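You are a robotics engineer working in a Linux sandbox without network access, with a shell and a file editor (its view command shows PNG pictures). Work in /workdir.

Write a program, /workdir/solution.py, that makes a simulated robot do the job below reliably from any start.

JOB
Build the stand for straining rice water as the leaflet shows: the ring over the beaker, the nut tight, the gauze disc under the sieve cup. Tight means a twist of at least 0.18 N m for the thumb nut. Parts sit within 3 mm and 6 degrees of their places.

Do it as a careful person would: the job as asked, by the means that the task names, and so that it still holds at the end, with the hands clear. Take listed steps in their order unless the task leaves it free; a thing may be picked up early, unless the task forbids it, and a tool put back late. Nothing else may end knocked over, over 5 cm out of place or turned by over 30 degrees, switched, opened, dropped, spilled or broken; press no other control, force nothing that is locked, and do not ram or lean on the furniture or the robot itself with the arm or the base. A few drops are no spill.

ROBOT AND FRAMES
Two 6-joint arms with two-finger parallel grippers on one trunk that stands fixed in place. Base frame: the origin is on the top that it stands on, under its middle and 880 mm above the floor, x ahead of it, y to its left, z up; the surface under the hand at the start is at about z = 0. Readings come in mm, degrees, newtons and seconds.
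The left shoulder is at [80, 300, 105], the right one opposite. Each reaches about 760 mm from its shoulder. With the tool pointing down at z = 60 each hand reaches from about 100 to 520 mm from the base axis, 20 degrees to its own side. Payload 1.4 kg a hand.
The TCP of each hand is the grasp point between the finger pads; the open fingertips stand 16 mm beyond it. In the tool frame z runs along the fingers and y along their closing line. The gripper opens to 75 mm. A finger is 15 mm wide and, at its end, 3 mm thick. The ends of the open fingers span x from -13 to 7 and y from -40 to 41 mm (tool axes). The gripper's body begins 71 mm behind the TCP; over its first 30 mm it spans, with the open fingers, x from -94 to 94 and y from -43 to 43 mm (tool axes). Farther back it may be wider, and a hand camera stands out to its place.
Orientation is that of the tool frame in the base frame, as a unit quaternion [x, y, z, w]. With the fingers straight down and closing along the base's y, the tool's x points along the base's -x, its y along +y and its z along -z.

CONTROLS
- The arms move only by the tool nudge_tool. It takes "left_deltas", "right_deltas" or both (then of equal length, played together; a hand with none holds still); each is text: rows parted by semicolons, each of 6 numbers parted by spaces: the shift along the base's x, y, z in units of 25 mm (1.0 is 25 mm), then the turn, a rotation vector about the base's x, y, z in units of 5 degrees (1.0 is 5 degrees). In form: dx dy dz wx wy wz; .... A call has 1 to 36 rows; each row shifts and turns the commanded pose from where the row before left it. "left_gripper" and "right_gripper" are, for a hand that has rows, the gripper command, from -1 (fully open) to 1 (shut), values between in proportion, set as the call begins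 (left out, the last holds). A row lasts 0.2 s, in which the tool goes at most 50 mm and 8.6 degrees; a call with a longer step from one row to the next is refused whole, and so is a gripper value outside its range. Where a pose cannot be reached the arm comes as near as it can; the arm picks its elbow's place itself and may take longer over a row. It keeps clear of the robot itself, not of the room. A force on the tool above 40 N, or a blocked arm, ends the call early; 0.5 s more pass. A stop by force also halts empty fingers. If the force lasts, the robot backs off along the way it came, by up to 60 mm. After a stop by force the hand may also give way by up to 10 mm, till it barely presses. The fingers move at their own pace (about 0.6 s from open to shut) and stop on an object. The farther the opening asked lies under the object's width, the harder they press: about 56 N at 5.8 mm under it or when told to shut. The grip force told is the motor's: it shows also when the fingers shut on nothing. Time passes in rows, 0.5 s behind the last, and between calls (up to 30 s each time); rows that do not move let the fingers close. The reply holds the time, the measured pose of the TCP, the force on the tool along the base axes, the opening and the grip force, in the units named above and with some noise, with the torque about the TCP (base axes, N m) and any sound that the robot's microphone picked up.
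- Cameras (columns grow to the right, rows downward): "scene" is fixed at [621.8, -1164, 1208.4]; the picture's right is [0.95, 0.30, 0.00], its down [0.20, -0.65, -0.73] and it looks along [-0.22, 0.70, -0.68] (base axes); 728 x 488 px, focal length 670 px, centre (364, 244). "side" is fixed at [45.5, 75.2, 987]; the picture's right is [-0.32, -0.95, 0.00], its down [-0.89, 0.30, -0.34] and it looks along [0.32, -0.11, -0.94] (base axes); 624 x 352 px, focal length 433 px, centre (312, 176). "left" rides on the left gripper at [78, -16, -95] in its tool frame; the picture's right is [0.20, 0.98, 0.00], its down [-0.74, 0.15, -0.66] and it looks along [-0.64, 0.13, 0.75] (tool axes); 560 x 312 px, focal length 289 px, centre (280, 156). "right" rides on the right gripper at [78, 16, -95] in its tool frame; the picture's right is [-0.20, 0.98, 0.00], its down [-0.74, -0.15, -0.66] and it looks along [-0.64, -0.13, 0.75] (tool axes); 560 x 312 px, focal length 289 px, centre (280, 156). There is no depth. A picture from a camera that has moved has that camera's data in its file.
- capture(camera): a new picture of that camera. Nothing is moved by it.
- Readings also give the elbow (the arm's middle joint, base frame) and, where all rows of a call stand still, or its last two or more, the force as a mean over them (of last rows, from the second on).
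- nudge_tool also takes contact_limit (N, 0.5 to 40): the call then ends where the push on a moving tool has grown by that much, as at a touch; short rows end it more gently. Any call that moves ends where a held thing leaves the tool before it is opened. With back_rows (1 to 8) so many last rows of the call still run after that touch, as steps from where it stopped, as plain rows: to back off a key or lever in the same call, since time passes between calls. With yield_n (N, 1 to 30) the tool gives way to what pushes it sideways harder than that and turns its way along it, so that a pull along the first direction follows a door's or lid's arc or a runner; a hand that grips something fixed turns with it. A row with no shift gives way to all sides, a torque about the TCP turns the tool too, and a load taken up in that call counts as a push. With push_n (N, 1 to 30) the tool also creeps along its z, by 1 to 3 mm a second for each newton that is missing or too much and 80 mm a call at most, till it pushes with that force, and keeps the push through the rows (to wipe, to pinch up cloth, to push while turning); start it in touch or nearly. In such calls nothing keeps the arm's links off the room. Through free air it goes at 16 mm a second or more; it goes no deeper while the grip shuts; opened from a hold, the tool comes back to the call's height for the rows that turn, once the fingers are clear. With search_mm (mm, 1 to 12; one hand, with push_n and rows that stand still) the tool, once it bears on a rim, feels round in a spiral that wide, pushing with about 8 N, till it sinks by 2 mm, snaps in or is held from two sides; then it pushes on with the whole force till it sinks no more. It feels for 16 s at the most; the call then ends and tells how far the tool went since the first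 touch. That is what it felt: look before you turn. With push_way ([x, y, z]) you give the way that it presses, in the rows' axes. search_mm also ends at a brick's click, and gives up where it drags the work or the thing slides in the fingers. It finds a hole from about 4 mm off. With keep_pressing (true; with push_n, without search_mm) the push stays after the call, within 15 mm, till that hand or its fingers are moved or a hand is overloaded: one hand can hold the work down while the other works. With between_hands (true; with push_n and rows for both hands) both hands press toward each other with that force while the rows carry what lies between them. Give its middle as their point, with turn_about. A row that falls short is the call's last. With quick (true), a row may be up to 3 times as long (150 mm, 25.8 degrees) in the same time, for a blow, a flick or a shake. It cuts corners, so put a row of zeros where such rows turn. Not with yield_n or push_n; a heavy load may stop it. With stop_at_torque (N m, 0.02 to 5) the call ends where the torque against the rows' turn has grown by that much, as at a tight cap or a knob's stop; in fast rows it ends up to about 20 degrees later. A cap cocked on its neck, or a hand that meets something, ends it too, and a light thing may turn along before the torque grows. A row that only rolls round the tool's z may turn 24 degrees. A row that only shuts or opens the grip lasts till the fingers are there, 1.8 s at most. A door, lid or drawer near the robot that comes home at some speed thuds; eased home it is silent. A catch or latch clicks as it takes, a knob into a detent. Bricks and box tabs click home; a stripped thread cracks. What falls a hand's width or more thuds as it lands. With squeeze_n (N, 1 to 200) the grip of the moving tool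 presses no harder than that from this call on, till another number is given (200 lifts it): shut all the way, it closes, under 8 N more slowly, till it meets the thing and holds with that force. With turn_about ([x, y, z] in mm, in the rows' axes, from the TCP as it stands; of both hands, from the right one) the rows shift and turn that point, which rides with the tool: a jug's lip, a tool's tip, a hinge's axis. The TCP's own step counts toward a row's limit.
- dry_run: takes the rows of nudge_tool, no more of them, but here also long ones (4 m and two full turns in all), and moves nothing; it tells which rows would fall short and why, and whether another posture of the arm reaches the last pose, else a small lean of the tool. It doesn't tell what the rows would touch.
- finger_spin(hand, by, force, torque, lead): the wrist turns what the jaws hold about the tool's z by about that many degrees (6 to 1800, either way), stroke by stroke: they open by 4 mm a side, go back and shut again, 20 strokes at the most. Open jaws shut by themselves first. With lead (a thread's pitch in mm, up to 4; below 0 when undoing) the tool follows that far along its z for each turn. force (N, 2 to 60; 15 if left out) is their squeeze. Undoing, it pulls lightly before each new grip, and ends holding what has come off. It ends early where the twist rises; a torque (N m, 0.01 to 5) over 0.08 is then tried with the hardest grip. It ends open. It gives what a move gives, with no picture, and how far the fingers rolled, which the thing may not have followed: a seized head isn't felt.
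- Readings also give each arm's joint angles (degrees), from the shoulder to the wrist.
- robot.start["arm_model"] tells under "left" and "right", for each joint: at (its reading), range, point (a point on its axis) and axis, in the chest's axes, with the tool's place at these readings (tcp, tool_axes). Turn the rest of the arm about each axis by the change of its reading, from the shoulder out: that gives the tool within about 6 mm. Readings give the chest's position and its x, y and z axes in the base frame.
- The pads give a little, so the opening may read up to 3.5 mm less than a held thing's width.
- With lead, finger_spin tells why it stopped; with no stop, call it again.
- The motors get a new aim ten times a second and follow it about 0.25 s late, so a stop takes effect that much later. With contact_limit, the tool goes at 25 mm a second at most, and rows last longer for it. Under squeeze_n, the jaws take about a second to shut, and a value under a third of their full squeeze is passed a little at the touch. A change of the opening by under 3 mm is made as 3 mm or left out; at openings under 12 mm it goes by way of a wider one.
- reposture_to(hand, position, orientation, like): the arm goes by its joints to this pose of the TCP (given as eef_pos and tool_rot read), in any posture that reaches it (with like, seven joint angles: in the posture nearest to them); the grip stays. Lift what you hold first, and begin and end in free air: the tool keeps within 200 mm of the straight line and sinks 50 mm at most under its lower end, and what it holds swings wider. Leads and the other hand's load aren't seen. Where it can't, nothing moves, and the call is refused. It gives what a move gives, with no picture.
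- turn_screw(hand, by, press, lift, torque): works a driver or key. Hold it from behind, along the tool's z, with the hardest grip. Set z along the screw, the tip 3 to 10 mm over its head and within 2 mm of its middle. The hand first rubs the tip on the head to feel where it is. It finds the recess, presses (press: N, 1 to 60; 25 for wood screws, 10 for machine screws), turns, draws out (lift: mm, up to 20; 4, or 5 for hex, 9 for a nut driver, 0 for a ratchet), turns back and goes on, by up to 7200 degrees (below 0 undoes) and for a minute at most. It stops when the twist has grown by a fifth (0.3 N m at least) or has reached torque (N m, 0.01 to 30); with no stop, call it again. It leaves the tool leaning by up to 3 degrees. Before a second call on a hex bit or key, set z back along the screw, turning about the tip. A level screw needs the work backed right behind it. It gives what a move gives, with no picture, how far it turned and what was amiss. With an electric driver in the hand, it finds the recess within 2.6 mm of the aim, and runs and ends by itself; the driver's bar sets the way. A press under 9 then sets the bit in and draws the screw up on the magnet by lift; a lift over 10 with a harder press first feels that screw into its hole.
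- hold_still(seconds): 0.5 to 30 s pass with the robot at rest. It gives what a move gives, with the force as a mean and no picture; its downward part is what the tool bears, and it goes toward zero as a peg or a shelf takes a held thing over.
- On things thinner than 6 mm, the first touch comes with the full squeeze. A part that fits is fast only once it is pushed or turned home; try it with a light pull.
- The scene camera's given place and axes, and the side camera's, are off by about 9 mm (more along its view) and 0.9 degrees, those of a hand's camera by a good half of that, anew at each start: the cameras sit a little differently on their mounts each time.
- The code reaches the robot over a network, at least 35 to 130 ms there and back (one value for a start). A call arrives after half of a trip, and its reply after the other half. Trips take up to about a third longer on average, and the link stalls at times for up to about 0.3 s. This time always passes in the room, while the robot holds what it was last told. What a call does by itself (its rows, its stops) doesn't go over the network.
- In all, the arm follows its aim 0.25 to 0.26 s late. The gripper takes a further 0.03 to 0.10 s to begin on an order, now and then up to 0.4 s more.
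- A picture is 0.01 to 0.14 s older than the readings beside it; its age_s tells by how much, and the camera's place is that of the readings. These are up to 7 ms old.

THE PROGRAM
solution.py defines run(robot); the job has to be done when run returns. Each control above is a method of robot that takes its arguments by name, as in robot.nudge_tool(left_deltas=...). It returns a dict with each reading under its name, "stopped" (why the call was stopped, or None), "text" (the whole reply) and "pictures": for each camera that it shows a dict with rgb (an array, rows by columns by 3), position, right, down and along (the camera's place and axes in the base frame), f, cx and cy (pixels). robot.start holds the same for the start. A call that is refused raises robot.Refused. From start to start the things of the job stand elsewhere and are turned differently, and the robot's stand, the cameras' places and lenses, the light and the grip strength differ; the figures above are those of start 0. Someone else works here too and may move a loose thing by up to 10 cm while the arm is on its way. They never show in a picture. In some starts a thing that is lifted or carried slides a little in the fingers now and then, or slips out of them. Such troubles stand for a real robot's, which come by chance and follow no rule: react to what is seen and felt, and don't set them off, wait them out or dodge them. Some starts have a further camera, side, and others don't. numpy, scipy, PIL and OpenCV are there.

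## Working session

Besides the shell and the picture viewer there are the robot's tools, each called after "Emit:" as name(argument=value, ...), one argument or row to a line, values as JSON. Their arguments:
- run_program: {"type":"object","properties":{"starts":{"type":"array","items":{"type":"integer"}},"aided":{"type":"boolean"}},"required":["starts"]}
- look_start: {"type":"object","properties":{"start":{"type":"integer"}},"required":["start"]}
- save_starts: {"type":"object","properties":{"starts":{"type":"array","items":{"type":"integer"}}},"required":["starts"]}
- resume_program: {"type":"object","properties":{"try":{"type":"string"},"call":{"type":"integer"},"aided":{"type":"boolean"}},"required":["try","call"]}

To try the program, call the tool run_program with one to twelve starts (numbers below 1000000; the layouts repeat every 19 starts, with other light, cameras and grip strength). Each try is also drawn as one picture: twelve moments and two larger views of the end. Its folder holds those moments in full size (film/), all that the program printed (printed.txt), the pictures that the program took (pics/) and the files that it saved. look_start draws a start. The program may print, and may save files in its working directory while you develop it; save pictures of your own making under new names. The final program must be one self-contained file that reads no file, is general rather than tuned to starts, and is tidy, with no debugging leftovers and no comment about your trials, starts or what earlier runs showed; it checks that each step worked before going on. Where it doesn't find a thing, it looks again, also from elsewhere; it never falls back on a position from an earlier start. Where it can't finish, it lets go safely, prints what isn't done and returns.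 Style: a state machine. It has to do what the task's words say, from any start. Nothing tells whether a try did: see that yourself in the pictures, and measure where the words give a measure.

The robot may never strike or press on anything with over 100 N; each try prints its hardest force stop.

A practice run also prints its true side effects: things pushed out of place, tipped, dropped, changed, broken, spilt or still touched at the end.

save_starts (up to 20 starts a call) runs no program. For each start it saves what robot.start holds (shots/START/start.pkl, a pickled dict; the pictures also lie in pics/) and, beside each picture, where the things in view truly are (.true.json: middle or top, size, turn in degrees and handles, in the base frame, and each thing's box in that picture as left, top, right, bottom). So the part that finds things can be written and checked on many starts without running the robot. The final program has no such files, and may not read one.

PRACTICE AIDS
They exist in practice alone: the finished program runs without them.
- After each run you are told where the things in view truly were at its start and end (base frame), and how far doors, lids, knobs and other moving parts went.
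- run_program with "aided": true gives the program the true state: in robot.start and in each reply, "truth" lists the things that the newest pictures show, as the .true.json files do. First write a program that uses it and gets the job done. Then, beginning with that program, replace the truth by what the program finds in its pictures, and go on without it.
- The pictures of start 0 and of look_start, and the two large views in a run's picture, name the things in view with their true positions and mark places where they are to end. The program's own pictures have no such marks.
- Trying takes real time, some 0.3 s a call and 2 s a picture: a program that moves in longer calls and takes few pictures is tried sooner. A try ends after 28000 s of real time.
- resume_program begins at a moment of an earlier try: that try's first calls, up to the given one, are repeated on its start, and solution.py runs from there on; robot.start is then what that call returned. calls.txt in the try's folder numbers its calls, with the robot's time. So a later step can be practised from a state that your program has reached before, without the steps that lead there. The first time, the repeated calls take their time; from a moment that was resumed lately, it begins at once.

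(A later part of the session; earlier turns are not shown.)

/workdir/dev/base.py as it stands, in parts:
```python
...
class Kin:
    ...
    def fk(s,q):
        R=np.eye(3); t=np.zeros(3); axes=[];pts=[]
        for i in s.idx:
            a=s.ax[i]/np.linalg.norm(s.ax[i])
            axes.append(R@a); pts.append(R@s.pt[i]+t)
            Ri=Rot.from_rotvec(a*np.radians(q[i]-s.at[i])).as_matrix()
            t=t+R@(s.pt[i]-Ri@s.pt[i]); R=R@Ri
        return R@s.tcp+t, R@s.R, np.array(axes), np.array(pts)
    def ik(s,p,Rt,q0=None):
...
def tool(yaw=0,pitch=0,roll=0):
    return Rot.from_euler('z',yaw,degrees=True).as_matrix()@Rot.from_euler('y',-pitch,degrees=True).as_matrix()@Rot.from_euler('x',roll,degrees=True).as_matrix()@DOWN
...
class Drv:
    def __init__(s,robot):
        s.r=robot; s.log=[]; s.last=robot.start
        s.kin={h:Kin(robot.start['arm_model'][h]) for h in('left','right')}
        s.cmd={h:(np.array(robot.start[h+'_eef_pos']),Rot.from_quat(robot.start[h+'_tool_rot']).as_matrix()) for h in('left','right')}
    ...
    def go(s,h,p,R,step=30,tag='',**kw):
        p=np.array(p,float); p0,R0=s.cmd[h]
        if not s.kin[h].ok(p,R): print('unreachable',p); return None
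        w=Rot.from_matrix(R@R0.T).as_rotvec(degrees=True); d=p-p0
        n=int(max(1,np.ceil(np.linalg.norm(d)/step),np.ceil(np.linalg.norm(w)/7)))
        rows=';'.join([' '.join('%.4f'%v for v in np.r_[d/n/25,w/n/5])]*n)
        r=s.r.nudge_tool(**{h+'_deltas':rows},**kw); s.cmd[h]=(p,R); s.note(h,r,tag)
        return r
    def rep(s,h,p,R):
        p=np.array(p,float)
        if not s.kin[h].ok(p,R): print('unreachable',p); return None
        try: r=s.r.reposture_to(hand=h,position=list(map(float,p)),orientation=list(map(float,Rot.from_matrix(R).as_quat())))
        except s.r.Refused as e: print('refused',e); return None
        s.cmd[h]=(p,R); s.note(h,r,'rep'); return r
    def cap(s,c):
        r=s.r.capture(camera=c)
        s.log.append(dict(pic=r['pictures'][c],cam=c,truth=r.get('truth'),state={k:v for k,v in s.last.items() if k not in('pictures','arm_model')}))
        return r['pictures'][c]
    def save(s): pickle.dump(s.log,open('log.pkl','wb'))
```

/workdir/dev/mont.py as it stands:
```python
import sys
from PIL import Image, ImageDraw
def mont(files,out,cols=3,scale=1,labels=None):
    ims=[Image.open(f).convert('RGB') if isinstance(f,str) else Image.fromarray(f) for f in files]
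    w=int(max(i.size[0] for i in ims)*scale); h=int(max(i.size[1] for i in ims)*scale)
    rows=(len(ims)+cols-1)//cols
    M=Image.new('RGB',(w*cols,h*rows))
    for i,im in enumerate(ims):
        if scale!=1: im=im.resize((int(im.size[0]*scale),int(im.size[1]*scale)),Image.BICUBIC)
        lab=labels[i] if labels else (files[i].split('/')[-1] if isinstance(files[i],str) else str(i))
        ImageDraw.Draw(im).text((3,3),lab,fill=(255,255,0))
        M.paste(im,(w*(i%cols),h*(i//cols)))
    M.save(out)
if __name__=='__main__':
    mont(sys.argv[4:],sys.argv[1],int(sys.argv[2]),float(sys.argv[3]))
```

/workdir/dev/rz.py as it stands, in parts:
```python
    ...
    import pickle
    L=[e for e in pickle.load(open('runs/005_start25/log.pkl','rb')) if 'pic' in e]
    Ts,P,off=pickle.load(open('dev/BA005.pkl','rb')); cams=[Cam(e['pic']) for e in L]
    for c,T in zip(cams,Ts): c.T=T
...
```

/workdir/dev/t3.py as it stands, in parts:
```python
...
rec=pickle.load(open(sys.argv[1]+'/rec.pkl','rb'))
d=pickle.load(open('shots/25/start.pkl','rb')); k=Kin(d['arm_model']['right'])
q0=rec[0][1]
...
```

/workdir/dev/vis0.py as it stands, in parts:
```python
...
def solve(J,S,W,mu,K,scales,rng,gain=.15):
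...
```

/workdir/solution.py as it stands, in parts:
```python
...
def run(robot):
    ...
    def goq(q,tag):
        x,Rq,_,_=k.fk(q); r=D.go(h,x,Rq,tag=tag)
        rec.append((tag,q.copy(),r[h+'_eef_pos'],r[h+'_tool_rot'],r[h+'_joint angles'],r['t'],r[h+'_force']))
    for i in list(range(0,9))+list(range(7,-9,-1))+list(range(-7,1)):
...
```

View /workdir/v/a.png

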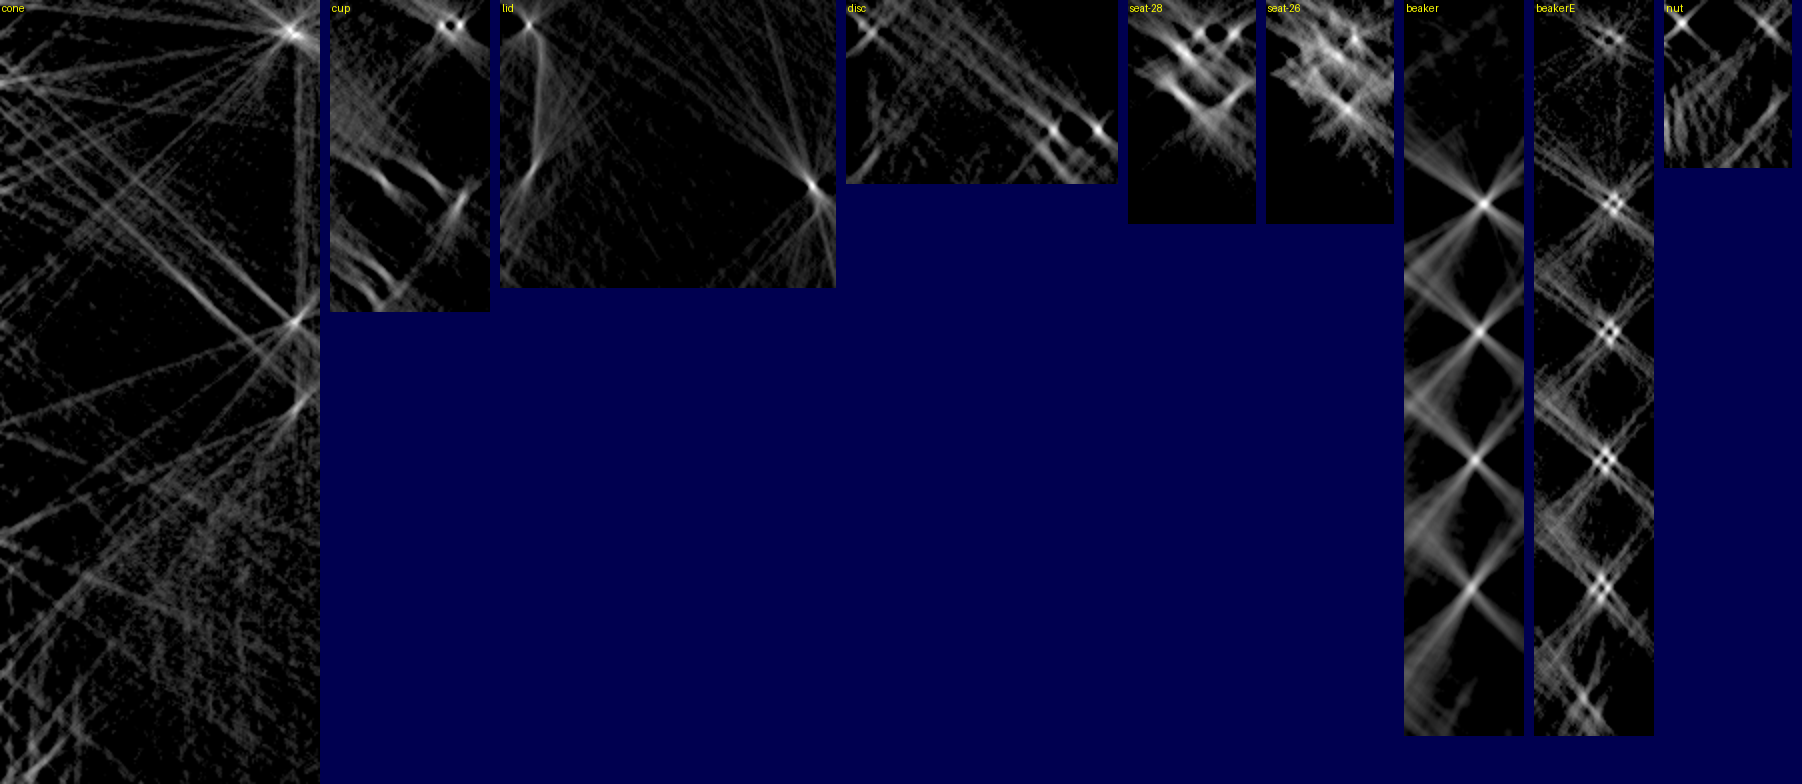

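```bash
cd /workdir; cat > dev/t6.py <<'E'
import sys; sys.path.insert(0,'dev')
from base import *; from vis0 import *
np.set_printoptions(precision=2,suppress=True,linewidth=200)
LL=pickle.load(open('runs/005_start25/log.pkl','rb')); L=[e for e in LL if 'pic' in e]
Ts,P,off=pickle.load(open('dev/BA005.pkl','rb')); d=pickle.load(open('shots/25/start.pkl','rb'))
for h in('left','right'):
    k=Kin(d['arm_model'][h]); A=[];B=[]
    for i,e in enumerate(LL):
        if e.get('cam')!=h: continue
        T=Ts[[id(x) for x in L].index(id(e))]; T0=Cam(e['pic']).T; q=np.array(e['state'][h+'_joint angles']); x,R,ax,pt=k.fk(q)
        qc,_=k.ik(*LL[i-1]['cmd'][h]); J=np.c_[np.cross(ax,T0[:3,3]-pt),ax].T
        err=np.r_[T[:3,3]-T0[:3,3],Rot.from_matrix(T[:3,:3]@T0[:3,:3].T).as_rotvec()]
        A.append((J,R,err,(qc-q)[k.idx],q[k.idx]))
    # mount offset (3 trans+3 rot) such that per-view joint errors vary least
    def dq(m): return np.array([np.degrees(np.linalg.solve(J,err-np.r_[R@m[:3],R@m[3:]*.01])) for J,R,err,_,_ in A])
    from scipy.optimize import least_squares
    m=least_squares(lambda m:np.r_[((dq(m)-dq(m).mean(0))*[3,3,3,1,1,1]).ravel(),m[:3]/8,m[3:]],np.zeros(6)).x
    print(h,'mount',m,'mean',dq(m).mean(0),'sd',dq(m).std(0))
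    for r,a in zip(dq(m),A): print(r,' cmd-q',a[3].round(1),' q',a[4].round(0))
E
python3 dev/t6.py
cat dev/base.py > solution.py; cat >> solution.py <<'E'
def run(robot):
    D=Drv(robot)
    D.go('left',[330,290,200],tool(0,20)); D.go('right',[330,-290,200],tool(0,20))
    for h,p,R in(('left',[240,300,75],tool(0,-20)),('right',[290,-90,120],tool(50,-8))):
        D.go(h,[p[0],p[1],160],tool(0,5)); D.go(h,p,R)
        for g in(-1,-.33,.33,.7,1):
            D.go(h,p,R,**{h+'_gripper':g}); D.go(h,p,R); D.cap(h)
        D.go(h,[p[0],p[1],160],tool(0,5),**{h+'_gripper':-1})
    D.go('right',[250,-200,200],tool(30,25))
    D.go('left',[300,200,200],tool(-20,25))
    D.go('left',[330,90,150],tool(-20,5))
    D.go('right',[290,-110,160],tool(80,30)); D.cap('right')
    D.go('right',[320,-110,200],tool(90,55)); D.cap('right')
    D.go('left',[330,90,150],tool(-85,5)); D.cap('right')
    D.go('left',[330,90,150],tool(0,20),left_gripper=.7);D.go('left',[330,90,150],tool(0,20)); D.cap('right')
    D.go('left',[330,90,150],tool(40,0),left_gripper=-1);D.go('left',[330,90,150],tool(40,0)); D.cap('right')
    D.save()
E
```

```text
left mount [ 0.58 -5.13  2.83  0.67 -1.09  0.16] mean [ 0.75  0.22 -0.23 -0.17  1.63 -0.67] sd [0.22 0.23 0.25 0.66 0.28 0.48]
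[ 1.08  0.25 -0.15 -1.1   1.79 -0.41]  cmd-q [-1.   0.9  0.4  1.5 -1.  -1.5]  q [ 43.  -5. 104.  82.  91.   3.]
[ 1.28  0.24 -0.12 -0.24  1.98  0.45]  cmd-q [-1.  -0.7  1.4 -2.2 -1.3 -3. ]  q [ 36. -21. 119.  74.  87. -22.]
[ 0.8   0.2  -0.07 -0.23  1.62 -1.59]  cmd-q [-0.4  0.8  0.8 -1.5  0.8  2.3]  q [ 55. -11. 111.  76.  98.  62.]
[ 0.78  0.15 -0.09 -0.89  1.5  -0.58]  cmd-q [-0.5  0.4 -0.9  1.2 -0.9 -1.1]  q [30. 24. 80. 83. 91.  0.]
[ 0.9  -0.04 -0.19  0.11  1.84  0.09]  cmd-q [-0.4 -1.1  1.1 -2.  -1.6 -2.6]  q [ 20.   1. 108.  62.  82. -37.]
[ 0.66 -0.14  0.36 -0.89  1.37 -0.78]  cmd-q [-0.2  1.3 -1.3  1.2  0.  -0. ]  q [21. 28. 64. 81. 90.  1.]
[ 0.42 -0.11  0.02  1.18  1.31 -1.12]  cmd-q [-0.2 -1.6  0.9 -3.5  0.7 -0.2]  q [ 22.  -1. 115.  35.  90.   1.]
[ 0.61  0.1  -0.52  0.05  1.3  -0.78]  cmd-q [-0.3  0.1  0.9 -1.2  0.3 -1.1]  q [ 10.  17.  83.  67.  74. -47.]
[ 0.75  0.13 -0.37 -0.04  1.53 -1.02]  cmd-q [ 0.   0.5  2.2 -2.5  0.5  0.5]  q [31. 30. 52. 73. 88. -4.]
[ 0.91 -0.   -0.   -1.15  1.81 -0.1 ]  cmd-q [-0.5  0.3  1.3  1.7 -1.  -1.8]  q [ 30.  30.  53.  79.  87. -13.]
[ 0.86  0.34 -0.46 -0.43  1.58 -0.76]  cmd-q [-0.7  0.8  0.3  1.   0.2 -0.2]  q [41. 28. 68. 79. 90.  0.]
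[ 0.45  0.36 -0.32  0.65  1.55 -1.15]  cmd-q [ 0.3 -1.8  1.7 -3.7  0.7  0.7]  q [42. 10. 99. 55. 90.  2.]
[ 0.54  0.44 -0.74  0.06  1.06 -0.78]  cmd-q [ 0.8  0.9  1.  -1.1  1.7  1. ]  q [ 36.  26.  69.  81.  85. -44.]
[ 0.76  0.53 -0.47 -0.85  1.8  -0.63]  cmd-q [-0.5  1.1 -0.3  1.5 -0.8 -1. ]  q [53. 26. 77. 82. 90.  4.]
[ 0.55  0.6  -0.33  0.45  2.11 -0.56]  cmd-q [ 0.4 -1.1  1.1 -2.7 -1.  -1.5]  q [ 53.   2. 107.  59.  89.  -4.]
[ 0.7   0.55 -0.31  0.57  1.98 -0.92]  cmd-q [-0.7  0.5  1.1 -2.  -1.1 -1.3]  q [ 66.   5. 102.  64. 102.  46.]
right mount [-5.51 -3.53  0.48  0.19  0.43  0.01] mean [ 0.07  0.57 -0.16  1.81  1.27  2.9 ] sd [0.34 0.28 0.46 0.57 0.28 0.28]
[ 0.09  0.6  -0.63  1.36  1.52  3.02]  cmd-q [-0.4  0.7 -0.1  1.4 -0.8 -1. ]  q [35. 12. 98. 82. 90.  5.]
[-0.51  0.42  0.52  1.37  0.72  2.56]  cmd-q [ 0.5 -0.6  1.1 -2.5  1.   0.8]  q [ 38. -33. 132.  58.  93.   7.]
[ 0.57  0.79 -0.97  1.64  1.6   3.48]  cmd-q [-0.9  1.5 -1.8  1.7 -0.8 -1.1]  q [26. 25. 79. 82. 90.  6.]
[ 0.05  0.72 -0.22  2.54  1.23  2.89]  cmd-q [-1.1 -1.   1.5 -3.1 -1.3 -1.6]  q [ 12.  -1. 109.  61.  76. -45.]
[-0.14  0.99 -0.15  2.04  0.76  2.8 ]  cmd-q [ 0.2 -1.3  0.8 -3.4  0.9  0.6]  q [ 36.  -6. 116.  54. 104.  34.]
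[0.05 0.01 0.3  1.23 1.72 2.97]  cmd-q [-0.3  0.8  0.8 -0.3 -0.8 -0.9]  q [55. 23. 79. 81. 90.  6.]
[-0.61  0.09  0.31  2.49  1.07  2.24]  cmd-q [-0.4  0.5  0.8 -2.7  1.  -1. ]  q [ 43.  -1. 108.  64.  78. -46.]
[ 0.23  0.46 -0.3   1.43  1.33  2.94]  cmd-q [-0.3  0.9 -1.2  1.5  0.4  0.2]  q [41. 33. 64. 81. 90.  1.]
[-0.21  0.8   0.08  1.41  1.17  2.72]  cmd-q [ 0.5 -1.6  1.2 -2.1  0.9 -0. ]  q [ 52.   9. 100.  52. 102.  30.]
[ 0.33  0.45 -0.16  1.18  1.41  3.11]  cmd-q [-0.4  2.7 -4.1  3.3 -0.5 -0.9]  q [29. 46. 43. 80. 90. -0.]
[ 0.41  0.9  -0.73  3.08  1.38  3.11]  cmd-q [-0.3 -0.8  0.2 -3.2 -0.7 -0.9]  q [28. 29. 74. 55. 90. -1.]
[0.36 0.52 0.41 1.68 1.28 3.02]  cmd-q [-0.1 -1.4 -0.8 -1.7  0.5  0.3]  q [39. 36. 51. 67. 91.  3.]
[ 0.31  0.67 -0.6   2.09  1.37  2.91]  cmd-q [-0.4  0.9  1.3 -1.8 -0.5 -0. ]  q [40. 37. 54. 73. 92.  5.]
```

Emit:
run_program(
  starts=[25],
)

```text
start 25: the program ran to its end; ended at 38 s after 42 calls; force stops 0; side effects: none; picture: runs/007_start25/film.png
truly, at the start (base frame, mm): square post middle [503.0, 35.0, 91.0], turned -90.0 degrees; measuring beaker middle [260.0, 138.0, 55.0], turned 158.0 degrees; ring arm middle [285.0, -5.0, 30.0], turned -90.0 degrees; filter cone middle [490.0, 150.0, 60.0], turned -90.0 degrees; gauze disc middle [386.0, 133.0, 21.0], turned -54.0 degrees; sieve cup middle [415.0, -157.0, 29.0], turned 0.0 degrees; sieve lid middle [285.0, -157.0, 28.0], turned -90.0 degrees; thumb nut middle [524.0, -59.0, 20.0], turned -45.0 degrees; saucepan middle [353.0, -321.0, 42.0], turned -175.0 degrees; kitchen scale middle [290.0, 315.0, 9.0], turned -88.0 degrees; kitchen scale tare button middle [206.0, 257.0, 19.0], slid to -0.0 (shut 0.0, open 2.0); plastic jar middle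 [455.0, 488.0, 309.0], turned -90.0 degrees; steel bowl middle [325.0, -565.0, 26.0], turned -90.0 degrees; stand foot middle [405.0, -5.0, 40.0], turned -90.0 degrees; strainer parts board middle [385.0, -5.0, 35.0], turned -90.0 degrees; strainer leaflet middle [664.0, 85.0, 133.0], turned -92.0 degrees
truly, at the end (base frame, mm): square post middle [503.0, 35.0, 91.0], turned -90.0 degrees; measuring beaker middle [260.0, 138.0, 55.0], turned 158.0 degrees; ring arm middle [285.0, -5.0, 30.0], turned -90.0 degrees; filter cone middle [490.0, 150.0, 60.0], turned -90.0 degrees; gauze disc middle [386.0, 133.0, 21.0], turned -54.0 degrees; sieve cup middle [415.0, -157.0, 29.0], turned 0.0 degrees; sieve lid middle [285.0, -157.0, 28.0], turned -90.0 degrees; thumb nut middle [524.0, -59.0, 20.0], turned -45.0 degrees; stand foot middle [405.0, -5.0, 40.0], turned -90.0 degrees; strainer parts board middle [385.0, -5.0, 35.0], turned -90.0 degrees; kitchen scale tare button middle [206.0, 257.0, 19.0], slid to -0.0 (shut 0.0, open 2.0); saucepan middle [353.0, -321.0, 42.0], turned -175.0 degrees; kitchen scale middle [290.0, 315.0, 9.0], turned -88.0 degrees; strainer leaflet middle [664.0, 85.0, 133.0], turned -92.0 degrees; plastic jar middle [455.0, 488.0, 309.0], turned -90.0 degrees
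truly, parts that move: kitchen scale tare button slides from 0 (shut) to 2 (open) mm: -0 at the start, -0 to -0 on the way, -0 at the end
.3] w 75.0
 left cmd [240. 300.  75.] d [-1.2 -2.2  4.7] dR [ 0.6 -0.5  0.5] None 8.3 F [-0.5, -0.9, 1.1] w 50.0
 left cmd [240. 300.  75.] d [-1.3 -2.2  4.6] dR [ 0.6 -0.5  0.5] None 9.1 F [-0.2, -0.7, 1.3] w 50.0
 left cmd [240. 300.  75.] d [-1.4 -2.2  4.6] dR [ 0.6 -0.5  0.6] None 10.2 F [0.3, -0.6, 1.0] w 25.0
 left cmd [240. 300.  75.] d [-1.4 -2.2  4.5] dR [ 0.5 -0.5  0.6] None 10.9 F [0.4, -0.7, 1.8] w 25.0
 left cmd [240. 300.  75.] d [-1.5 -2.1  4.5] dR [ 0.5 -0.5  0.6] None 12.0 F [-0.1, -0.4, 1.4] w 10.9
 left cmd [240. 300.  75.] d [-1.5 -2.1  4.4] dR [ 0.5 -0.4  0.6] None 12.8 F [0.0, 0.5, 0.9] w 10.9
 left cmd [240. 300.  75.] d [-1.6 -2.1  4.4] dR [ 0.5 -0.4  0.6] None 13.9 F [-0.5, -0.1, 1.0] w 0.0
 left cmd [240. 300.  75.] d [-1.6 -2.   4.4] dR [ 0.5 -0.4  0.6] None 14.7 F [0.0, -0.4, 1.2] w 0.0
 left cmd [240. 300. 160.] d [ 2.  -2.4 -5.8] dR [-0.1  0.4  0.7] None 16.2 F [0.2, -1.7, -1.7] w 75.0
 right cmd [290. -90. 160.] d [ 4.8 -5.1 -2.4] dR [ 0.4 -1.4  1.3] None 18.2 F [-1.9, -1.7, -2.0] w 75.0
unreachable [290. -90. 120.]
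unreachable [290. -90. 120.]
unreachable [290. -90. 120.]
unreachable [290. -90. 120.]
unreachable [290. -90. 120.]
unreachable [290. -90. 120.]
unreachable [290. -90. 120.]
unreachable [290. -90. 120.]
unreachable [290. -90. 120.]
unreachable [290. -90. 120.]
unreachable [290. -90. 120.]
 right cmd [290. -90. 160.] d [ 3.3 -5.6 -1.4] dR [ 0.2 -1.1  0.4] None 19.5 F [-1.3, -2.6, -1.9] w 75.0
 right cmd [ 250. -200.  200.] d [-5.7 -1.   2.7] dR [-0.8  0.8 -2.6] None 21.3 F [-0.2, 0.9, 1.9] w 75.0
 left cmd [300. 200. 200.] d [-9.2  3.  -5.9] dR [ 0.4  2.2 -0.4] None 23.0 F [-1.5, 0.3, -1.2] w 75.0
 left cmd [330.  90. 150.] d [ 4.7  3.1 -0.8] dR [-0.6 -1.9 -0.7] None 24.6 F [-1.6, 2.4, -1.3] w 75.0
 right cmd [ 290. -110.  160.] d [ -6.8 -11.4  -3.7] dR [-1.7  1.9 -3.1] None 26.8 F [-1.0, -2.0, -1.3] w 75.0
 right cmd [ 320. -110.  200.] d [-4.4 -5.8 -7.3] dR [-2.3  1.5 -1.7] None 28.3 F [-1.8, 0.8, -0.4] w 75.0
 left cmd [330.  90. 150.] d [ 6.2 -1.3 -1. ] dR [-0.  -1.6  2.2] None 31.1 F [0.8, -0.7, 1.1] w 75.0
 left cmd [330.  90. 150.] d [-2.6 -2.1 -6. ] dR [ 1.1  2.2 -2.7] None 34.4 F [2.3, -1.9, 1.3] w 11.1
 left cmd [330.  90. 150.] d [-2.1 -2.2 -6.3] dR [ 0.9  2.1 -1.2] None 35.2 F [2.9, -2.5, 1.3] w 11.1
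 left cmd [330.  90. 150.] d [-0.4  1.7  0.5] dR [ 0.6 -1.9 -2.2] None 37.2 F [-2.8, 1.5, -2.2] w 74.8
 left cmd [330.  90. 150.] d [-1.3  1.   0.7] dR [ 0.2 -1.3 -1.1] None 38.0 F [-3.5, 2.2, -1.5] w 74.8
```

```bash
cd /workdir; R=$(ls -d runs/* | tail -1); python3 - <<E
import sys; sys.path.insert(0,'/workdir/dev')
from mont import *; import pickle, numpy as np
L=[e for e in pickle.load(open('$R/log.pkl','rb')) if 'pic' in e]
ims=[(255*(np.ascontiguousarray(e['pic']['rgb'][::-1,::-1])/255)**.6).astype(np.uint8) for e in L]
mont([ims[i] for i in (0,2,4,5,7,9,10,11,12,13,14)],'/workdir/v/a.png',3,1)
E
```

```text
(no output)
```

View /workdir/v/a.png

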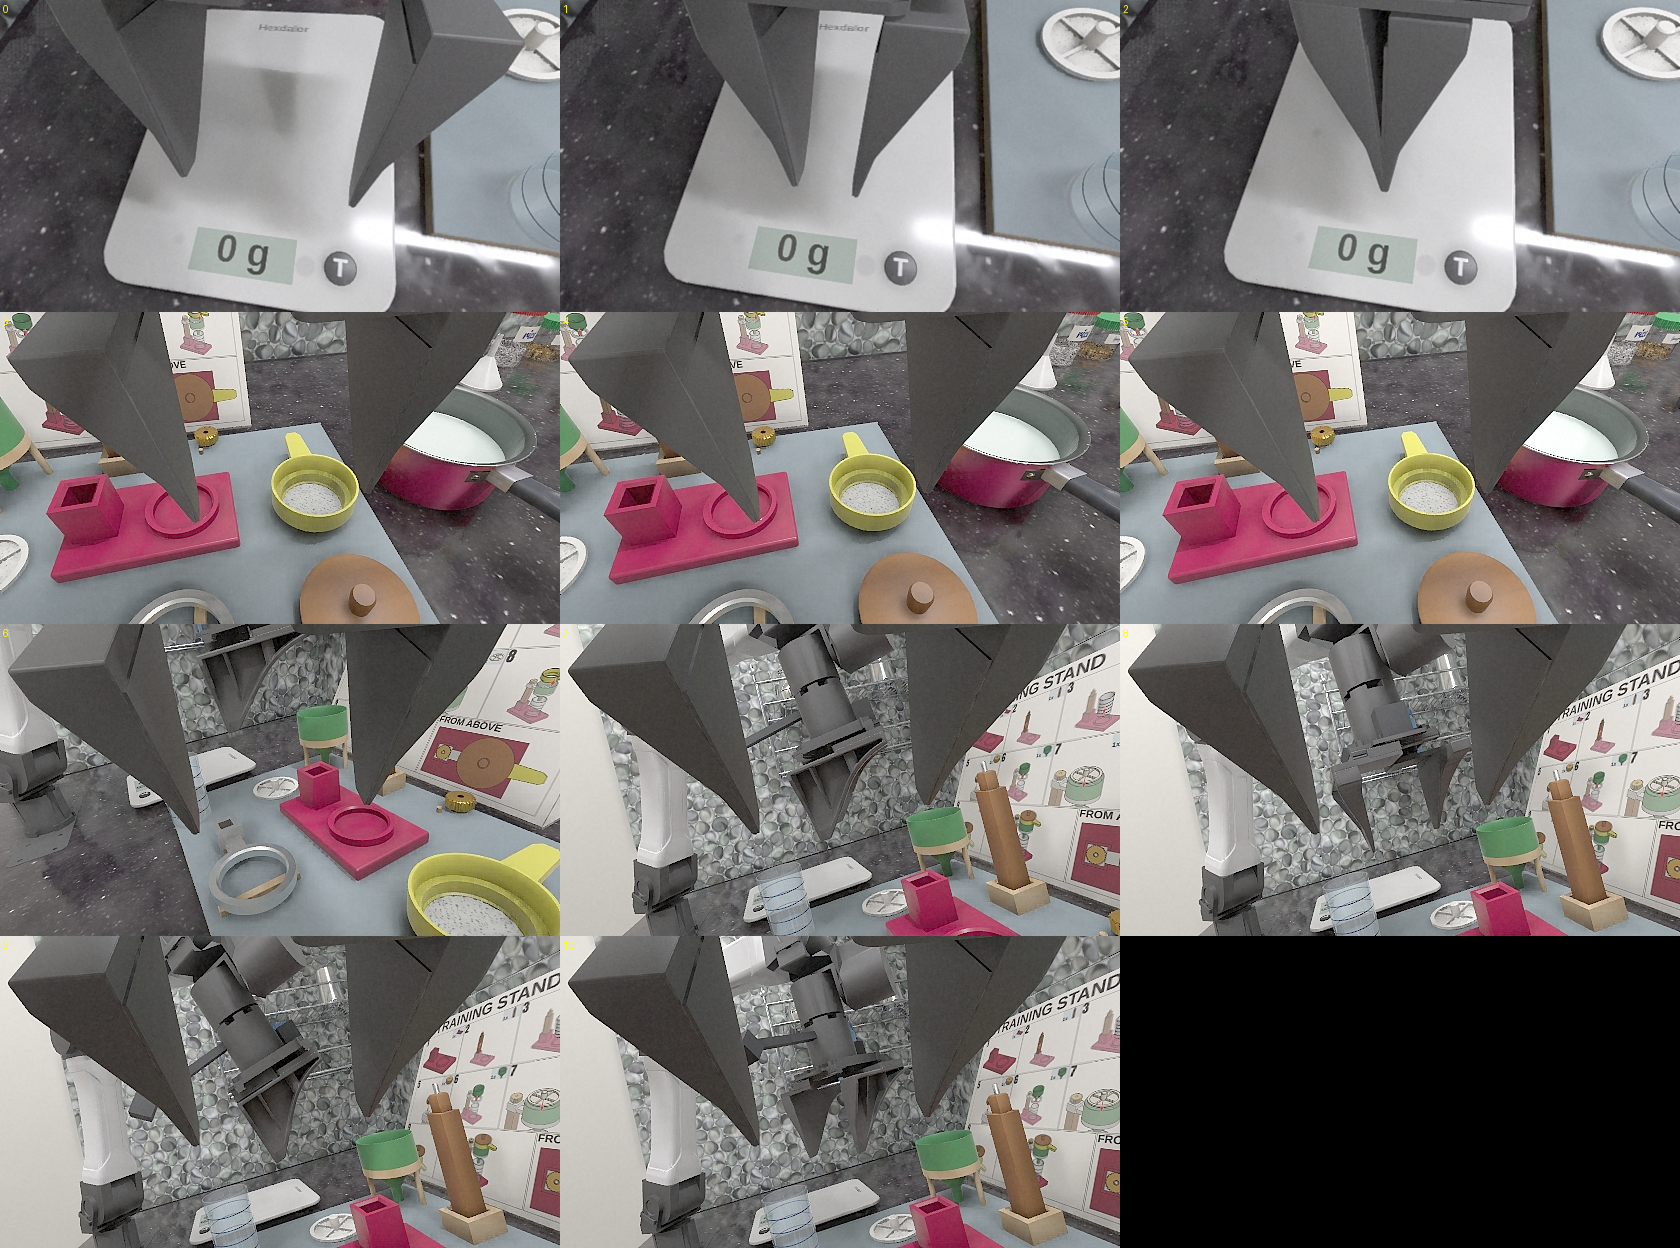

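```bash
cd /workdir; cat >> dev/base.py <<'E'
class JDrv(Drv):
    def meas(s,h,r):
        k=s.kin[h]; qa=np.array(r[h+'_joint angles']); x,R,ax,pt=k.fk(qa)
        e=np.r_[np.array(r[h+'_eef_pos'])-x,Rot.from_matrix(Rot.from_quat(r[h+'_tool_rot']).as_matrix()@R.T).as_rotvec()]
        J=np.c_[np.cross(ax,x-pt),ax].T; W=np.r_[[1/.15]*3,[1/.0012]*3]; A=J*W[:,None]
        d=np.linalg.solve(A.T@A+np.eye(6)/.002**2,A.T@(W*e)); return qa[k.idx]+np.degrees(d)
    def play(s,h,qs,**kw):
        k=s.kin[h]; rows=[]; p0,R0=s.cmd[h]
        for q6 in qs:
            q=np.zeros(7); q[k.idx]=q6; p,R,_,_=k.fk(q); R=Rot.from_matrix(R).as_matrix()
            rows.append(' '.join('%.5f'%v for v in np.r_[(p-p0)/25,Rot.from_matrix(R@R0.T).as_rotvec(degrees=True)/5])); p0,R0=p,R
        r=s.r.nudge_tool(**{h+'_deltas':';'.join(rows)},**kw); s.cmd[h]=(p0,R0); s.last=r
        if r['stopped']: print('STOP',r['stopped'])
        return r
E
cat dev/base.py > solution.py; cat >> solution.py <<'E'
def run(robot):
    D=JDrv(robot); h='right'; k=D.kin[h]; rec=[]; rng=np.random.default_rng(0)
    D.rep(h,[340,-290,200],tool(0,20))
    p=np.array([380,-20,190.]); R=tool(40,27)
    r=D.go(h,p,R)
    q0=k.ik(p,R)[0][k.idx]; q=D.meas(h,r); d=np.array([.45,1.4,1.0,1.5,.85,1.0])
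    def do(tag,qs,qt):
        nonlocal q
        r=D.play(h,qs); q1=D.meas(h,r); rec.append((tag,q.copy(),np.array(qs),qt,q1,r['t'])); q=q1
    for n in range(24):   # decaying dither about random targets
        qt=q0+rng.normal(size=6)*[.3,.5,.5,.8,.5,.5]
        if n%3==0: am=np.linspace(1.8,.3,12); sg=(-1.)**np.arange(12); tag='dither1'
        elif n%3==1: am=np.linspace(1.8,.3,24); sg=(-1.)**(np.arange(24)//2); tag='dither2'
        else: am=np.linspace(3,.3,30); sg=(-1.)**np.arange(30); tag='dither3'
        do(tag,[qt+a*s_*d*[1,1,-1,1,1,1] for a,s_ in zip(am,sg)]+[qt],qt)
    for n in range(40):   # compensated step, then relax
        qt=q0+rng.normal(size=6)*[.3,.5,.5,.8,.5,.5]
        do('step',[qt+d*np.sign(qt-q)]*3+[qt],qt)
    for n in range(40):   # pulses
        a=rng.uniform(.8,2.4,6)*np.where(np.abs(q-q0)>.8,np.sign(q0-q),rng.choice([-1,1],6))
        do('pulse',[q+a*d,q],a)
    for n in range(12):   # approach from above
        qt=k.ik(p+np.r_[rng.normal(size=2)*2,0],R)[0][k.idx]; qa=k.ik(p+[0,0,25],R)[0][k.idx]-q0; qa[[0,4,5]]=[1.5,2.5,2.5]
        do('up',[qt+qa]*2,qt+qa); m=(4,12)[n%2]
        do('down%d'%m,[qt+qa*t-np.sign(qa)*d for t in np.linspace(1,0,m)],qt)
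    pickle.dump(rec,open('rec.pkl','wb'))
E
cat > dev/t7.py <<'E'
import sys; sys.path.insert(0,'dev')
from base import *
import matplotlib
E
python3 dev/t7.py
```

```text
Traceback (most recent call last):
  File "/workdir/dev/t7.py", line 3, in <module>
    import matplotlib
ModuleNotFoundError: No module named 'matplotlib'
```

Emit:
run_program(
  starts=[25,3],
  aided=true,
)

```text
start 25: the program crashed; ended at 13 s after 5 calls; force stops 0; side effects: none; picture: runs/008_start25/film.png
truly, at the start (base frame, mm): square post middle [503.0, 35.0, 91.0], turned -90.0 degrees; measuring beaker middle [260.0, 138.0, 55.0], turned 158.0 degrees; ring arm middle [285.0, -5.0, 30.0], turned -90.0 degrees; filter cone middle [490.0, 150.0, 60.0], turned -90.0 degrees; gauze disc middle [386.0, 133.0, 21.0], turned -54.0 degrees; sieve cup middle [415.0, -157.0, 29.0], turned 0.0 degrees; sieve lid middle [285.0, -157.0, 28.0], turned -90.0 degrees; thumb nut middle [524.0, -59.0, 20.0], turned -45.0 degrees; saucepan middle [353.0, -321.0, 42.0], turned -175.0 degrees; kitchen scale middle [290.0, 315.0, 9.0], turned -88.0 degrees; kitchen scale tare button middle [206.0, 257.0, 19.0], slid to -0.0 (shut 0.0, open 2.0); plastic jar middle [455.0, 488.0, 309.0], turned -90.0 degrees; steel bowl middle [325.0, -565.0, 26.0], turned -90.0 degrees; stand foot middle [405.0, -5.0, 40.0], turned -90.0 degrees; strainer parts board middle [385.0, -5.0, 35.0], turned -90.0 degrees; strainer leaflet middle [664.0, 85.0, 133.0], turned -92.0 degrees
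truly, at the end (base frame, mm): square post middle [503.0, 35.0, 91.0], turned -90.0 degrees; measuring beaker middle [260.0, 138.0, 55.0], turned 158.0 degrees; ring arm middle [285.0, -5.0, 30.0], turned -90.0 degrees; filter cone middle [490.0, 150.0, 60.0], turned -90.0 degrees; gauze disc middle [386.0, 133.0, 21.0], turned -54.0 degrees; sieve cup middle [415.0, -157.0, 29.0], turned 0.0 degrees; sieve lid middle [285.0, -157.0, 28.0], turned -90.0 degrees; thumb nut middle [524.0, -59.0, 20.0], turned -45.0 degrees; kitchen scale middle [290.0, 315.0, 9.0], turned -88.0 degrees; stand foot middle [405.0, -5.0, 40.0], turned -90.0 degrees; strainer parts board middle [385.0, -5.0, 35.0], turned -90.0 degrees; kitchen scale tare button middle [206.0, 257.0, 19.0], slid to -0.0 (shut 0.0, open 2.0); plastic jar middle [455.0, 488.0, 309.0], turned -90.0 degrees; strainer leaflet middle [664.0, 85.0, 133.0], turned -92.0 degrees; saucepan middle [353.0, -321.0, 42.0], turned -175.0 degrees; steel tumbler middle [715.0, 500.0, 288.0], turned 10.0 degrees
truly, parts that move: kitchen scale tare button slides from 0 (shut) to 2 (open) mm: -0 at the start, -0 to -0 on the way, -0 at the end
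rep right cmd [ 340. -290.  200.] d [-7.6 -0.7  7.3] dR [0.3 0.7 0.8] None 1.1 F [-0.5, -1.0, 1.1] w 75.0
 right cmd [380. -20. 190.] d [ -6.3 -10.2  -1.4] dR [-0.6  1.3 -1.6] None 3.7 F [-1.5, -2.3, -2.8] w 75.0
Traceback (most recent call last):
  File "solution.py", line 94, in run
    do(tag,[qt+a*s_*d*[1,1,-1,1,1,1] for a,s_ in zip(am,sg)]+[qt],qt)
    ~~^^^^^^^^^^^^^^^^^^^^^^^^^^^^^^^^^^^^^^^^^^^^^^^^^^^^^^^^^^^^^^^
  File "solution.py", line 88, in do
    r=D.play(h,qs); q1=D.meas(h,r); rec.append((tag,q.copy(),np.array(qs),qt,q1,r['t'])); q=q1
  File "solution.py", line 77, in play
    r=s.r.nudge_tool(**{h+'_deltas':';'.join(rows)},**kw); s.cmd[h]=(p0,R0); s.last=r
Refused: row 2 steps farther than a row can; nothing moved

start 3: the program crashed; ended at 12 s after 5 calls; force stops 0; side effects: none; picture: runs/008_start3/film.png
truly, at the start (base frame, mm): square post middle [503.0, 35.0, 91.0], turned -90.0 degrees; measuring beaker middle [262.0, 125.0, 55.0], turned 94.0 degrees; ring arm middle [285.0, -5.0, 30.0], turned -90.0 degrees; filter cone middle [490.0, 150.0, 60.0], turned -90.0 degrees; gauze disc middle [373.0, 131.0, 21.0], turned -153.0 degrees; sieve cup middle [415.0, -157.0, 29.0], turned 0.0 degrees; sieve lid middle [222.0, -155.0, 24.0], turned 170.0 degrees; thumb nut middle [378.0, 204.0, 20.0], turned 176.0 degrees; saucepan middle [353.0, -321.0, 42.0], turned -175.0 degrees; kitchen scale middle [290.0, 315.0, 9.0], turned -88.0 degrees; kitchen scale tare button middle [206.0, 257.0, 19.0], slid to -0.0 (shut 0.0, open 2.0); plastic jar middle [455.0, 488.0, 309.0], turned -90.0 degrees; steel bowl middle [325.0, -565.0, 26.0], turned -90.0 degrees; stand foot middle [405.0, -5.0, 40.0], turned -90.0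 degrees; strainer parts board middle [385.0, -5.0, 35.0], turned -90.0 degrees; jar lid middle [455.0, 488.0, 372.0], turned -90.0 degrees
truly, at the end (base frame, mm): square post middle [503.0, 35.0, 91.0], turned -90.0 degrees; measuring beaker middle [262.0, 125.0, 55.0], turned 94.0 degrees; ring arm middle [285.0, -5.0, 30.0], turned -90.0 degrees; filter cone middle [490.0, 150.0, 60.0], turned -90.0 degrees; gauze disc middle [373.0, 131.0, 21.0], turned -153.0 degrees; sieve cup middle [415.0, -157.0, 29.0], turned 0.0 degrees; sieve lid middle [222.0, -155.0, 24.0], turned 170.0 degrees; thumb nut middle [378.0, 204.0, 20.0], turned 176.0 degrees; kitchen scale middle [290.0, 315.0, 9.0], turned -88.0 degrees; stand foot middle [405.0, -5.0, 40.0], turned -90.0 degrees; strainer parts board middle [385.0, -5.0, 35.0], turned -90.0 degrees; kitchen scale tare button middle [206.0, 257.0, 19.0], slid to -0.0 (shut 0.0, open 2.0); plastic jar middle [455.0, 488.0, 309.0], turned -90.0 degrees; strainer leaflet middle [648.0, 0.0, 133.0], turned -90.0 degrees; jar lid middle [455.0, 488.0, 372.0], turned -90.0 degrees; saucepan middle [353.0, -321.0, 42.0], turned -175.0 degrees
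truly, parts that move: kitchen scale tare button slides from 0 (shut) to 2 (open) mm: -0 at the start, -0 to -0 on the way, -0 at the end
rep right cmd [ 340. -290.  200.] d [-7.2  1.1  7.4] dR [0.8 0.4 0.9] None 1.1 F [0.7, -0.3, 0.4] w 74.9
 right cmd [380. -20. 190.] d [-7.4 -5.4 -1.8] dR [-0.1  1.2 -1.1] None 3.7 F [-2.8, -1.3, -1.4] w 74.9
Traceback (most recent call last):
  File "solution.py", line 94, in run
    do(tag,[qt+a*s_*d*[1,1,-1,1,1,1] for a,s_ in zip(am,sg)]+[qt],qt)
    ~~^^^^^^^^^^^^^^^^^^^^^^^^^^^^^^^^^^^^^^^^^^^^^^^^^^^^^^^^^^^^^^^
  File "solution.py", line 88, in do
    r=D.play(h,qs); q1=D.meas(h,r); rec.append((tag,q.copy(),np.array(qs),qt,q1,r['t'])); q=q1
  File "solution.py", line 77, in play
    r=s.r.nudge_tool(**{h+'_deltas':';'.join(rows)},**kw); s.cmd[h]=(p0,R0); s.last=r
Refused: row 2 steps farther than a row can; nothing moved
```

```bash
cd /workdir; cat > dev/t7.py <<'E'
import sys,glob; sys.path.insert(0,'dev')
from base import *
np.set_printoptions(precision=2,suppress=True,linewidth=200)
for run in sorted(glob.glob('runs/*'))[-2:]:
    rec=pickle.load(open(run+'/rec.pkl','rb')); k=Kin(pickle.load(open('shots/25/start.pkl','rb'))['arm_model']['right'])
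    def X(q): return k.fk(np.insert(q,2,0))[0]
    print(run)
    for tag in('dither1','dither2','dither3','step','down4','down12'):
        R=[r for r in rec if r[0]==tag]; E=np.array([r[4]-r[3] for r in R]); C=np.array([X(r[4])-X(r[3]) for r in R])
        print(tag,'mean',E.mean(0),'sd',E.std(0),'cart',C.mean(0),C.std(0))
    R=[r for r in rec if r[0]=='step']
    for j in range(6):
        a=np.array(sorted((r[3][j]-r[1][j],r[4][j]-r[1][j]) for r in R)); print('step',j,' '.join('%.1f>%.1f'%tuple(x) for x in a[::2]))
    R=[r for r in rec if r[0]=='pulse']
    for j in range(6):
        a=np.array(sorted((r[3][j],r[4][j]-r[1][j]) for r in R)); print('pulse',j,' '.join('%.1f>%.2f'%tuple(x) for x in a[::2]))
E
python3 dev/t7.py
```

```text
Traceback (most recent call last):
  File "/workdir/dev/t7.py", line 5, in <module>
    rec=pickle.load(open(run+'/rec.pkl','rb')); k=Kin(pickle.load(open('shots/25/start.pkl','rb'))['arm_model']['right'])
                    ~~~~^^^^^^^^^^^^^^^^^^^^^
FileNotFoundError: [Errno 2] No such file or directory: 'runs/008_start25/rec.pkl'
```

```bash
cd /workdir; python3 - <<'E'
s=open('solution.py').read()
s=s.replace("am=np.linspace(3,.3,30); sg=(-1.)**np.arange(30)","am=np.linspace(2.2,.6,34); sg=(-1.)**np.arange(34)").replace("d*[1,1,-1,1,1,1]","d*[1,1,1,-1,-1,1]")
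s=s.replace("r=s.r.nudge_tool(**{h+'_deltas':';'.join(rows)},**kw); s.cmd[h]=(p0,R0); s.last=r\n        if","try: r=s.r.nudge_tool(**{h+'_deltas':';'.join(rows)},**kw); s.cmd[h]=(p0,R0); s.last=r\n        except s.r.Refused as e: print(e); r=s.last\n        if")
open('solution.py','w').write(s)
E
```

```text
(no output)
```

Emit:
run_program(
  starts=[25,3],
  aided=true,
)

```text
start 25: the program ran to its end; ended at 142 s after 130 calls; force stops 0; side effects: none; picture: runs/009_start25/film.png
truly, at the start (base frame, mm): square post middle [503.0, 35.0, 91.0], turned -90.0 degrees; measuring beaker middle [260.0, 138.0, 55.0], turned 158.0 degrees; ring arm middle [285.0, -5.0, 30.0], turned -90.0 degrees; filter cone middle [490.0, 150.0, 60.0], turned -90.0 degrees; gauze disc middle [386.0, 133.0, 21.0], turned -54.0 degrees; sieve cup middle [415.0, -157.0, 29.0], turned 0.0 degrees; sieve lid middle [285.0, -157.0, 28.0], turned -90.0 degrees; thumb nut middle [524.0, -59.0, 20.0], turned -45.0 degrees; saucepan middle [353.0, -321.0, 42.0], turned -175.0 degrees; kitchen scale middle [290.0, 315.0, 9.0], turned -88.0 degrees; kitchen scale tare button middle [206.0, 257.0, 19.0], slid to -0.0 (shut 0.0, open 2.0); plastic jar middle [455.0, 488.0, 309.0], turned -90.0 degrees; steel bowl middle [325.0, -565.0, 26.0], turned -90.0 degrees; stand foot middle [405.0, -5.0, 40.0], turned -90.0 degrees; strainer parts board middle [385.0, -5.0, 35.0], turned -90.0 degrees; strainer leaflet middle [664.0, 85.0, 133.0], turned -92.0 degrees
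truly, at the end (base frame, mm): square post middle [503.0, 35.0, 91.0], turned -90.0 degrees; measuring beaker middle [260.0, 138.0, 55.0], turned 158.0 degrees; ring arm middle [285.0, -5.0, 30.0], turned -90.0 degrees; filter cone middle [490.0, 150.0, 60.0], turned -90.0 degrees; gauze disc middle [386.0, 133.0, 21.0], turned -54.0 degrees; sieve cup middle [415.0, -157.0, 29.0], turned 0.0 degrees; sieve lid middle [285.0, -157.0, 28.0], turned -90.0 degrees; thumb nut middle [524.0, -59.0, 20.0], turned -45.0 degrees; kitchen scale middle [290.0, 315.0, 9.0], turned -88.0 degrees; stand foot middle [405.0, -5.0, 40.0], turned -90.0 degrees; strainer parts board middle [385.0, -5.0, 35.0], turned -90.0 degrees; kitchen scale tare button middle [206.0, 257.0, 19.0], slid to -0.0 (shut 0.0, open 2.0); plastic jar middle [455.0, 488.0, 309.0], turned -90.0 degrees; strainer leaflet middle [664.0, 85.0, 133.0], turned -92.0 degrees; saucepan middle [353.0, -321.0, 42.0], turned -175.0 degrees; steel tumbler middle [715.0, 500.0, 288.0], turned 10.0 degrees
truly, parts that move: kitchen scale tare button slides from 0 (shut) to 2 (open) mm: -0 at the start, -0 to -0 on the way, -0 at the end
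rep right cmd [ 340. -290.  200.] d [-7.3 -0.8  7.5] dR [0.3 0.7 0.8] None 1.1 F [-0.5, -1.1, 1.0] w 75.0
 right cmd [380. -20. 190.] d [ -5.5 -10.4  -1.1] dR [-0.7  1.3 -1.5] None 3.7 F [-1.2, -2.1, -2.6] w 75.0
row 2 steps farther than a row can; nothing moved
row 3 steps farther than a row can; nothing moved
row 2 steps farther than a row can; nothing moved
row 2 steps farther than a row can; nothing moved
row 3 steps farther than a row can; nothing moved
row 2 steps farther than a row can; nothing moved
row 2 steps farther than a row can; nothing moved
row 3 steps farther than a row can; nothing moved
row 2 steps farther than a row can; nothing moved
row 2 steps farther than a row can; nothing moved
row 3 steps farther than a row can; nothing moved
row 2 steps farther than a row can; nothing moved
row 2 steps farther than a row can; nothing moved
row 3 steps farther than a row can; nothing moved
row 2 steps farther than a row can; nothing moved
row 2 steps farther than a row can; nothing moved
row 3 steps farther than a row can; nothing moved
row 2 steps farther than a row can; nothing moved
row 2 steps farther than a row can; nothing moved
row 3 steps farther than a row can; nothing moved
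row 2 steps farther than a row can; nothing moved
row 2 steps farther than a row can; nothing moved
row 3 steps farther than a row can; nothing moved
row 2 steps farther than a row can; nothing moved

start 3: the program ran to its end; ended at 137 s after 130 calls; force stops 0; side effects: none; picture: runs/009_start3/film.png
truly, at the start (base frame, mm): square post middle [503.0, 35.0, 91.0], turned -90.0 degrees; measuring beaker middle [262.0, 125.0, 55.0], turned 94.0 degrees; ring arm middle [285.0, -5.0, 30.0], turned -90.0 degrees; filter cone middle [490.0, 150.0, 60.0], turned -90.0 degrees; gauze disc middle [373.0, 131.0, 21.0], turned -153.0 degrees; sieve cup middle [415.0, -157.0, 29.0], turned 0.0 degrees; sieve lid middle [222.0, -155.0, 24.0], turned 170.0 degrees; thumb nut middle [378.0, 204.0, 20.0], turned 176.0 degrees; saucepan middle [353.0, -321.0, 42.0], turned -175.0 degrees; kitchen scale middle [290.0, 315.0, 9.0], turned -88.0 degrees; kitchen scale tare button middle [206.0, 257.0, 19.0], slid to -0.0 (shut 0.0, open 2.0); plastic jar middle [455.0, 488.0, 309.0], turned -90.0 degrees; steel bowl middle [325.0, -565.0, 26.0], turned -90.0 degrees; stand foot middle [405.0, -5.0, 40.0], turned -90.0 degrees; strainer parts board middle [385.0, -5.0, 35.0], turned -90.0 degrees; jar lid middle [455.0, 488.0, 372.0], turned -90.0 degrees
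truly, at the end (base frame, mm): square post middle [503.0, 35.0, 91.0], turned -90.0 degrees; measuring beaker middle [262.0, 125.0, 55.0], turned 94.0 degrees; ring arm middle [285.0, -5.0, 30.0], turned -90.0 degrees; filter cone middle [490.0, 150.0, 60.0], turned -90.0 degrees; gauze disc middle [373.0, 131.0, 21.0], turned -153.0 degrees; sieve cup middle [415.0, -157.0, 29.0], turned 0.0 degrees; sieve lid middle [222.0, -155.0, 24.0], turned 170.0 degrees; thumb nut middle [378.0, 204.0, 20.0], turned 176.0 degrees; kitchen scale middle [290.0, 315.0, 9.0], turned -88.0 degrees; stand foot middle [405.0, -5.0, 40.0], turned -90.0 degrees; strainer parts board middle [385.0, -5.0, 35.0], turned -90.0 degrees; kitchen scale tare button middle [206.0, 257.0, 19.0], slid to -0.0 (shut 0.0, open 2.0); plastic jar middle [455.0, 488.0, 309.0], turned -90.0 degrees; strainer leaflet middle [648.0, 0.0, 133.0], turned -90.0 degrees; saucepan middle [353.0, -321.0, 42.0], turned -175.0 degrees; jar lid middle [455.0, 488.0, 372.0], turned -90.0 degrees
truly, parts that move: kitchen scale tare button slides from 0 (shut) to 2 (open) mm: -0 at the start, -0 to -0 on the way, -0 at the end
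rep right cmd [ 340. -290.  200.] d [-7.2  1.1  7.4] dR [0.8 0.4 0.9] None 1.1 F [0.7, -0.3, 0.4] w 74.9
 right cmd [380. -20. 190.] d [-7.4 -5.4 -1.8] dR [-0.1  1.2 -1.1] None 3.7 F [-2.8, -1.3, -1.4] w 74.9
row 2 steps farther than a row can; nothing moved
row 3 steps farther than a row can; nothing moved
row 2 steps farther than a row can; nothing moved
row 2 steps farther than a row can; nothing moved
row 3 steps farther than a row can; nothing moved
row 2 steps farther than a row can; nothing moved
row 2 steps farther than a row can; nothing moved
row 3 steps farther than a row can; nothing moved
row 2 steps farther than a row can; nothing moved
row 2 steps farther than a row can; nothing moved
row 3 steps farther than a row can; nothing moved
row 2 steps farther than a row can; nothing moved
row 2 steps farther than a row can; nothing moved
row 3 steps farther than a row can; nothing moved
row 2 steps farther than a row can; nothing moved
row 2 steps farther than a row can; nothing moved
row 3 steps farther than a row can; nothing moved
row 2 steps farther than a row can; nothing moved
row 2 steps farther than a row can; nothing moved
row 3 steps farther than a row can; nothing moved
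row 2 steps farther than a row can; nothing moved
row 2 steps farther than a row can; nothing moved
row 3 steps farther than a row can; nothing moved
row 2 steps farther than a row can; nothing moved
```

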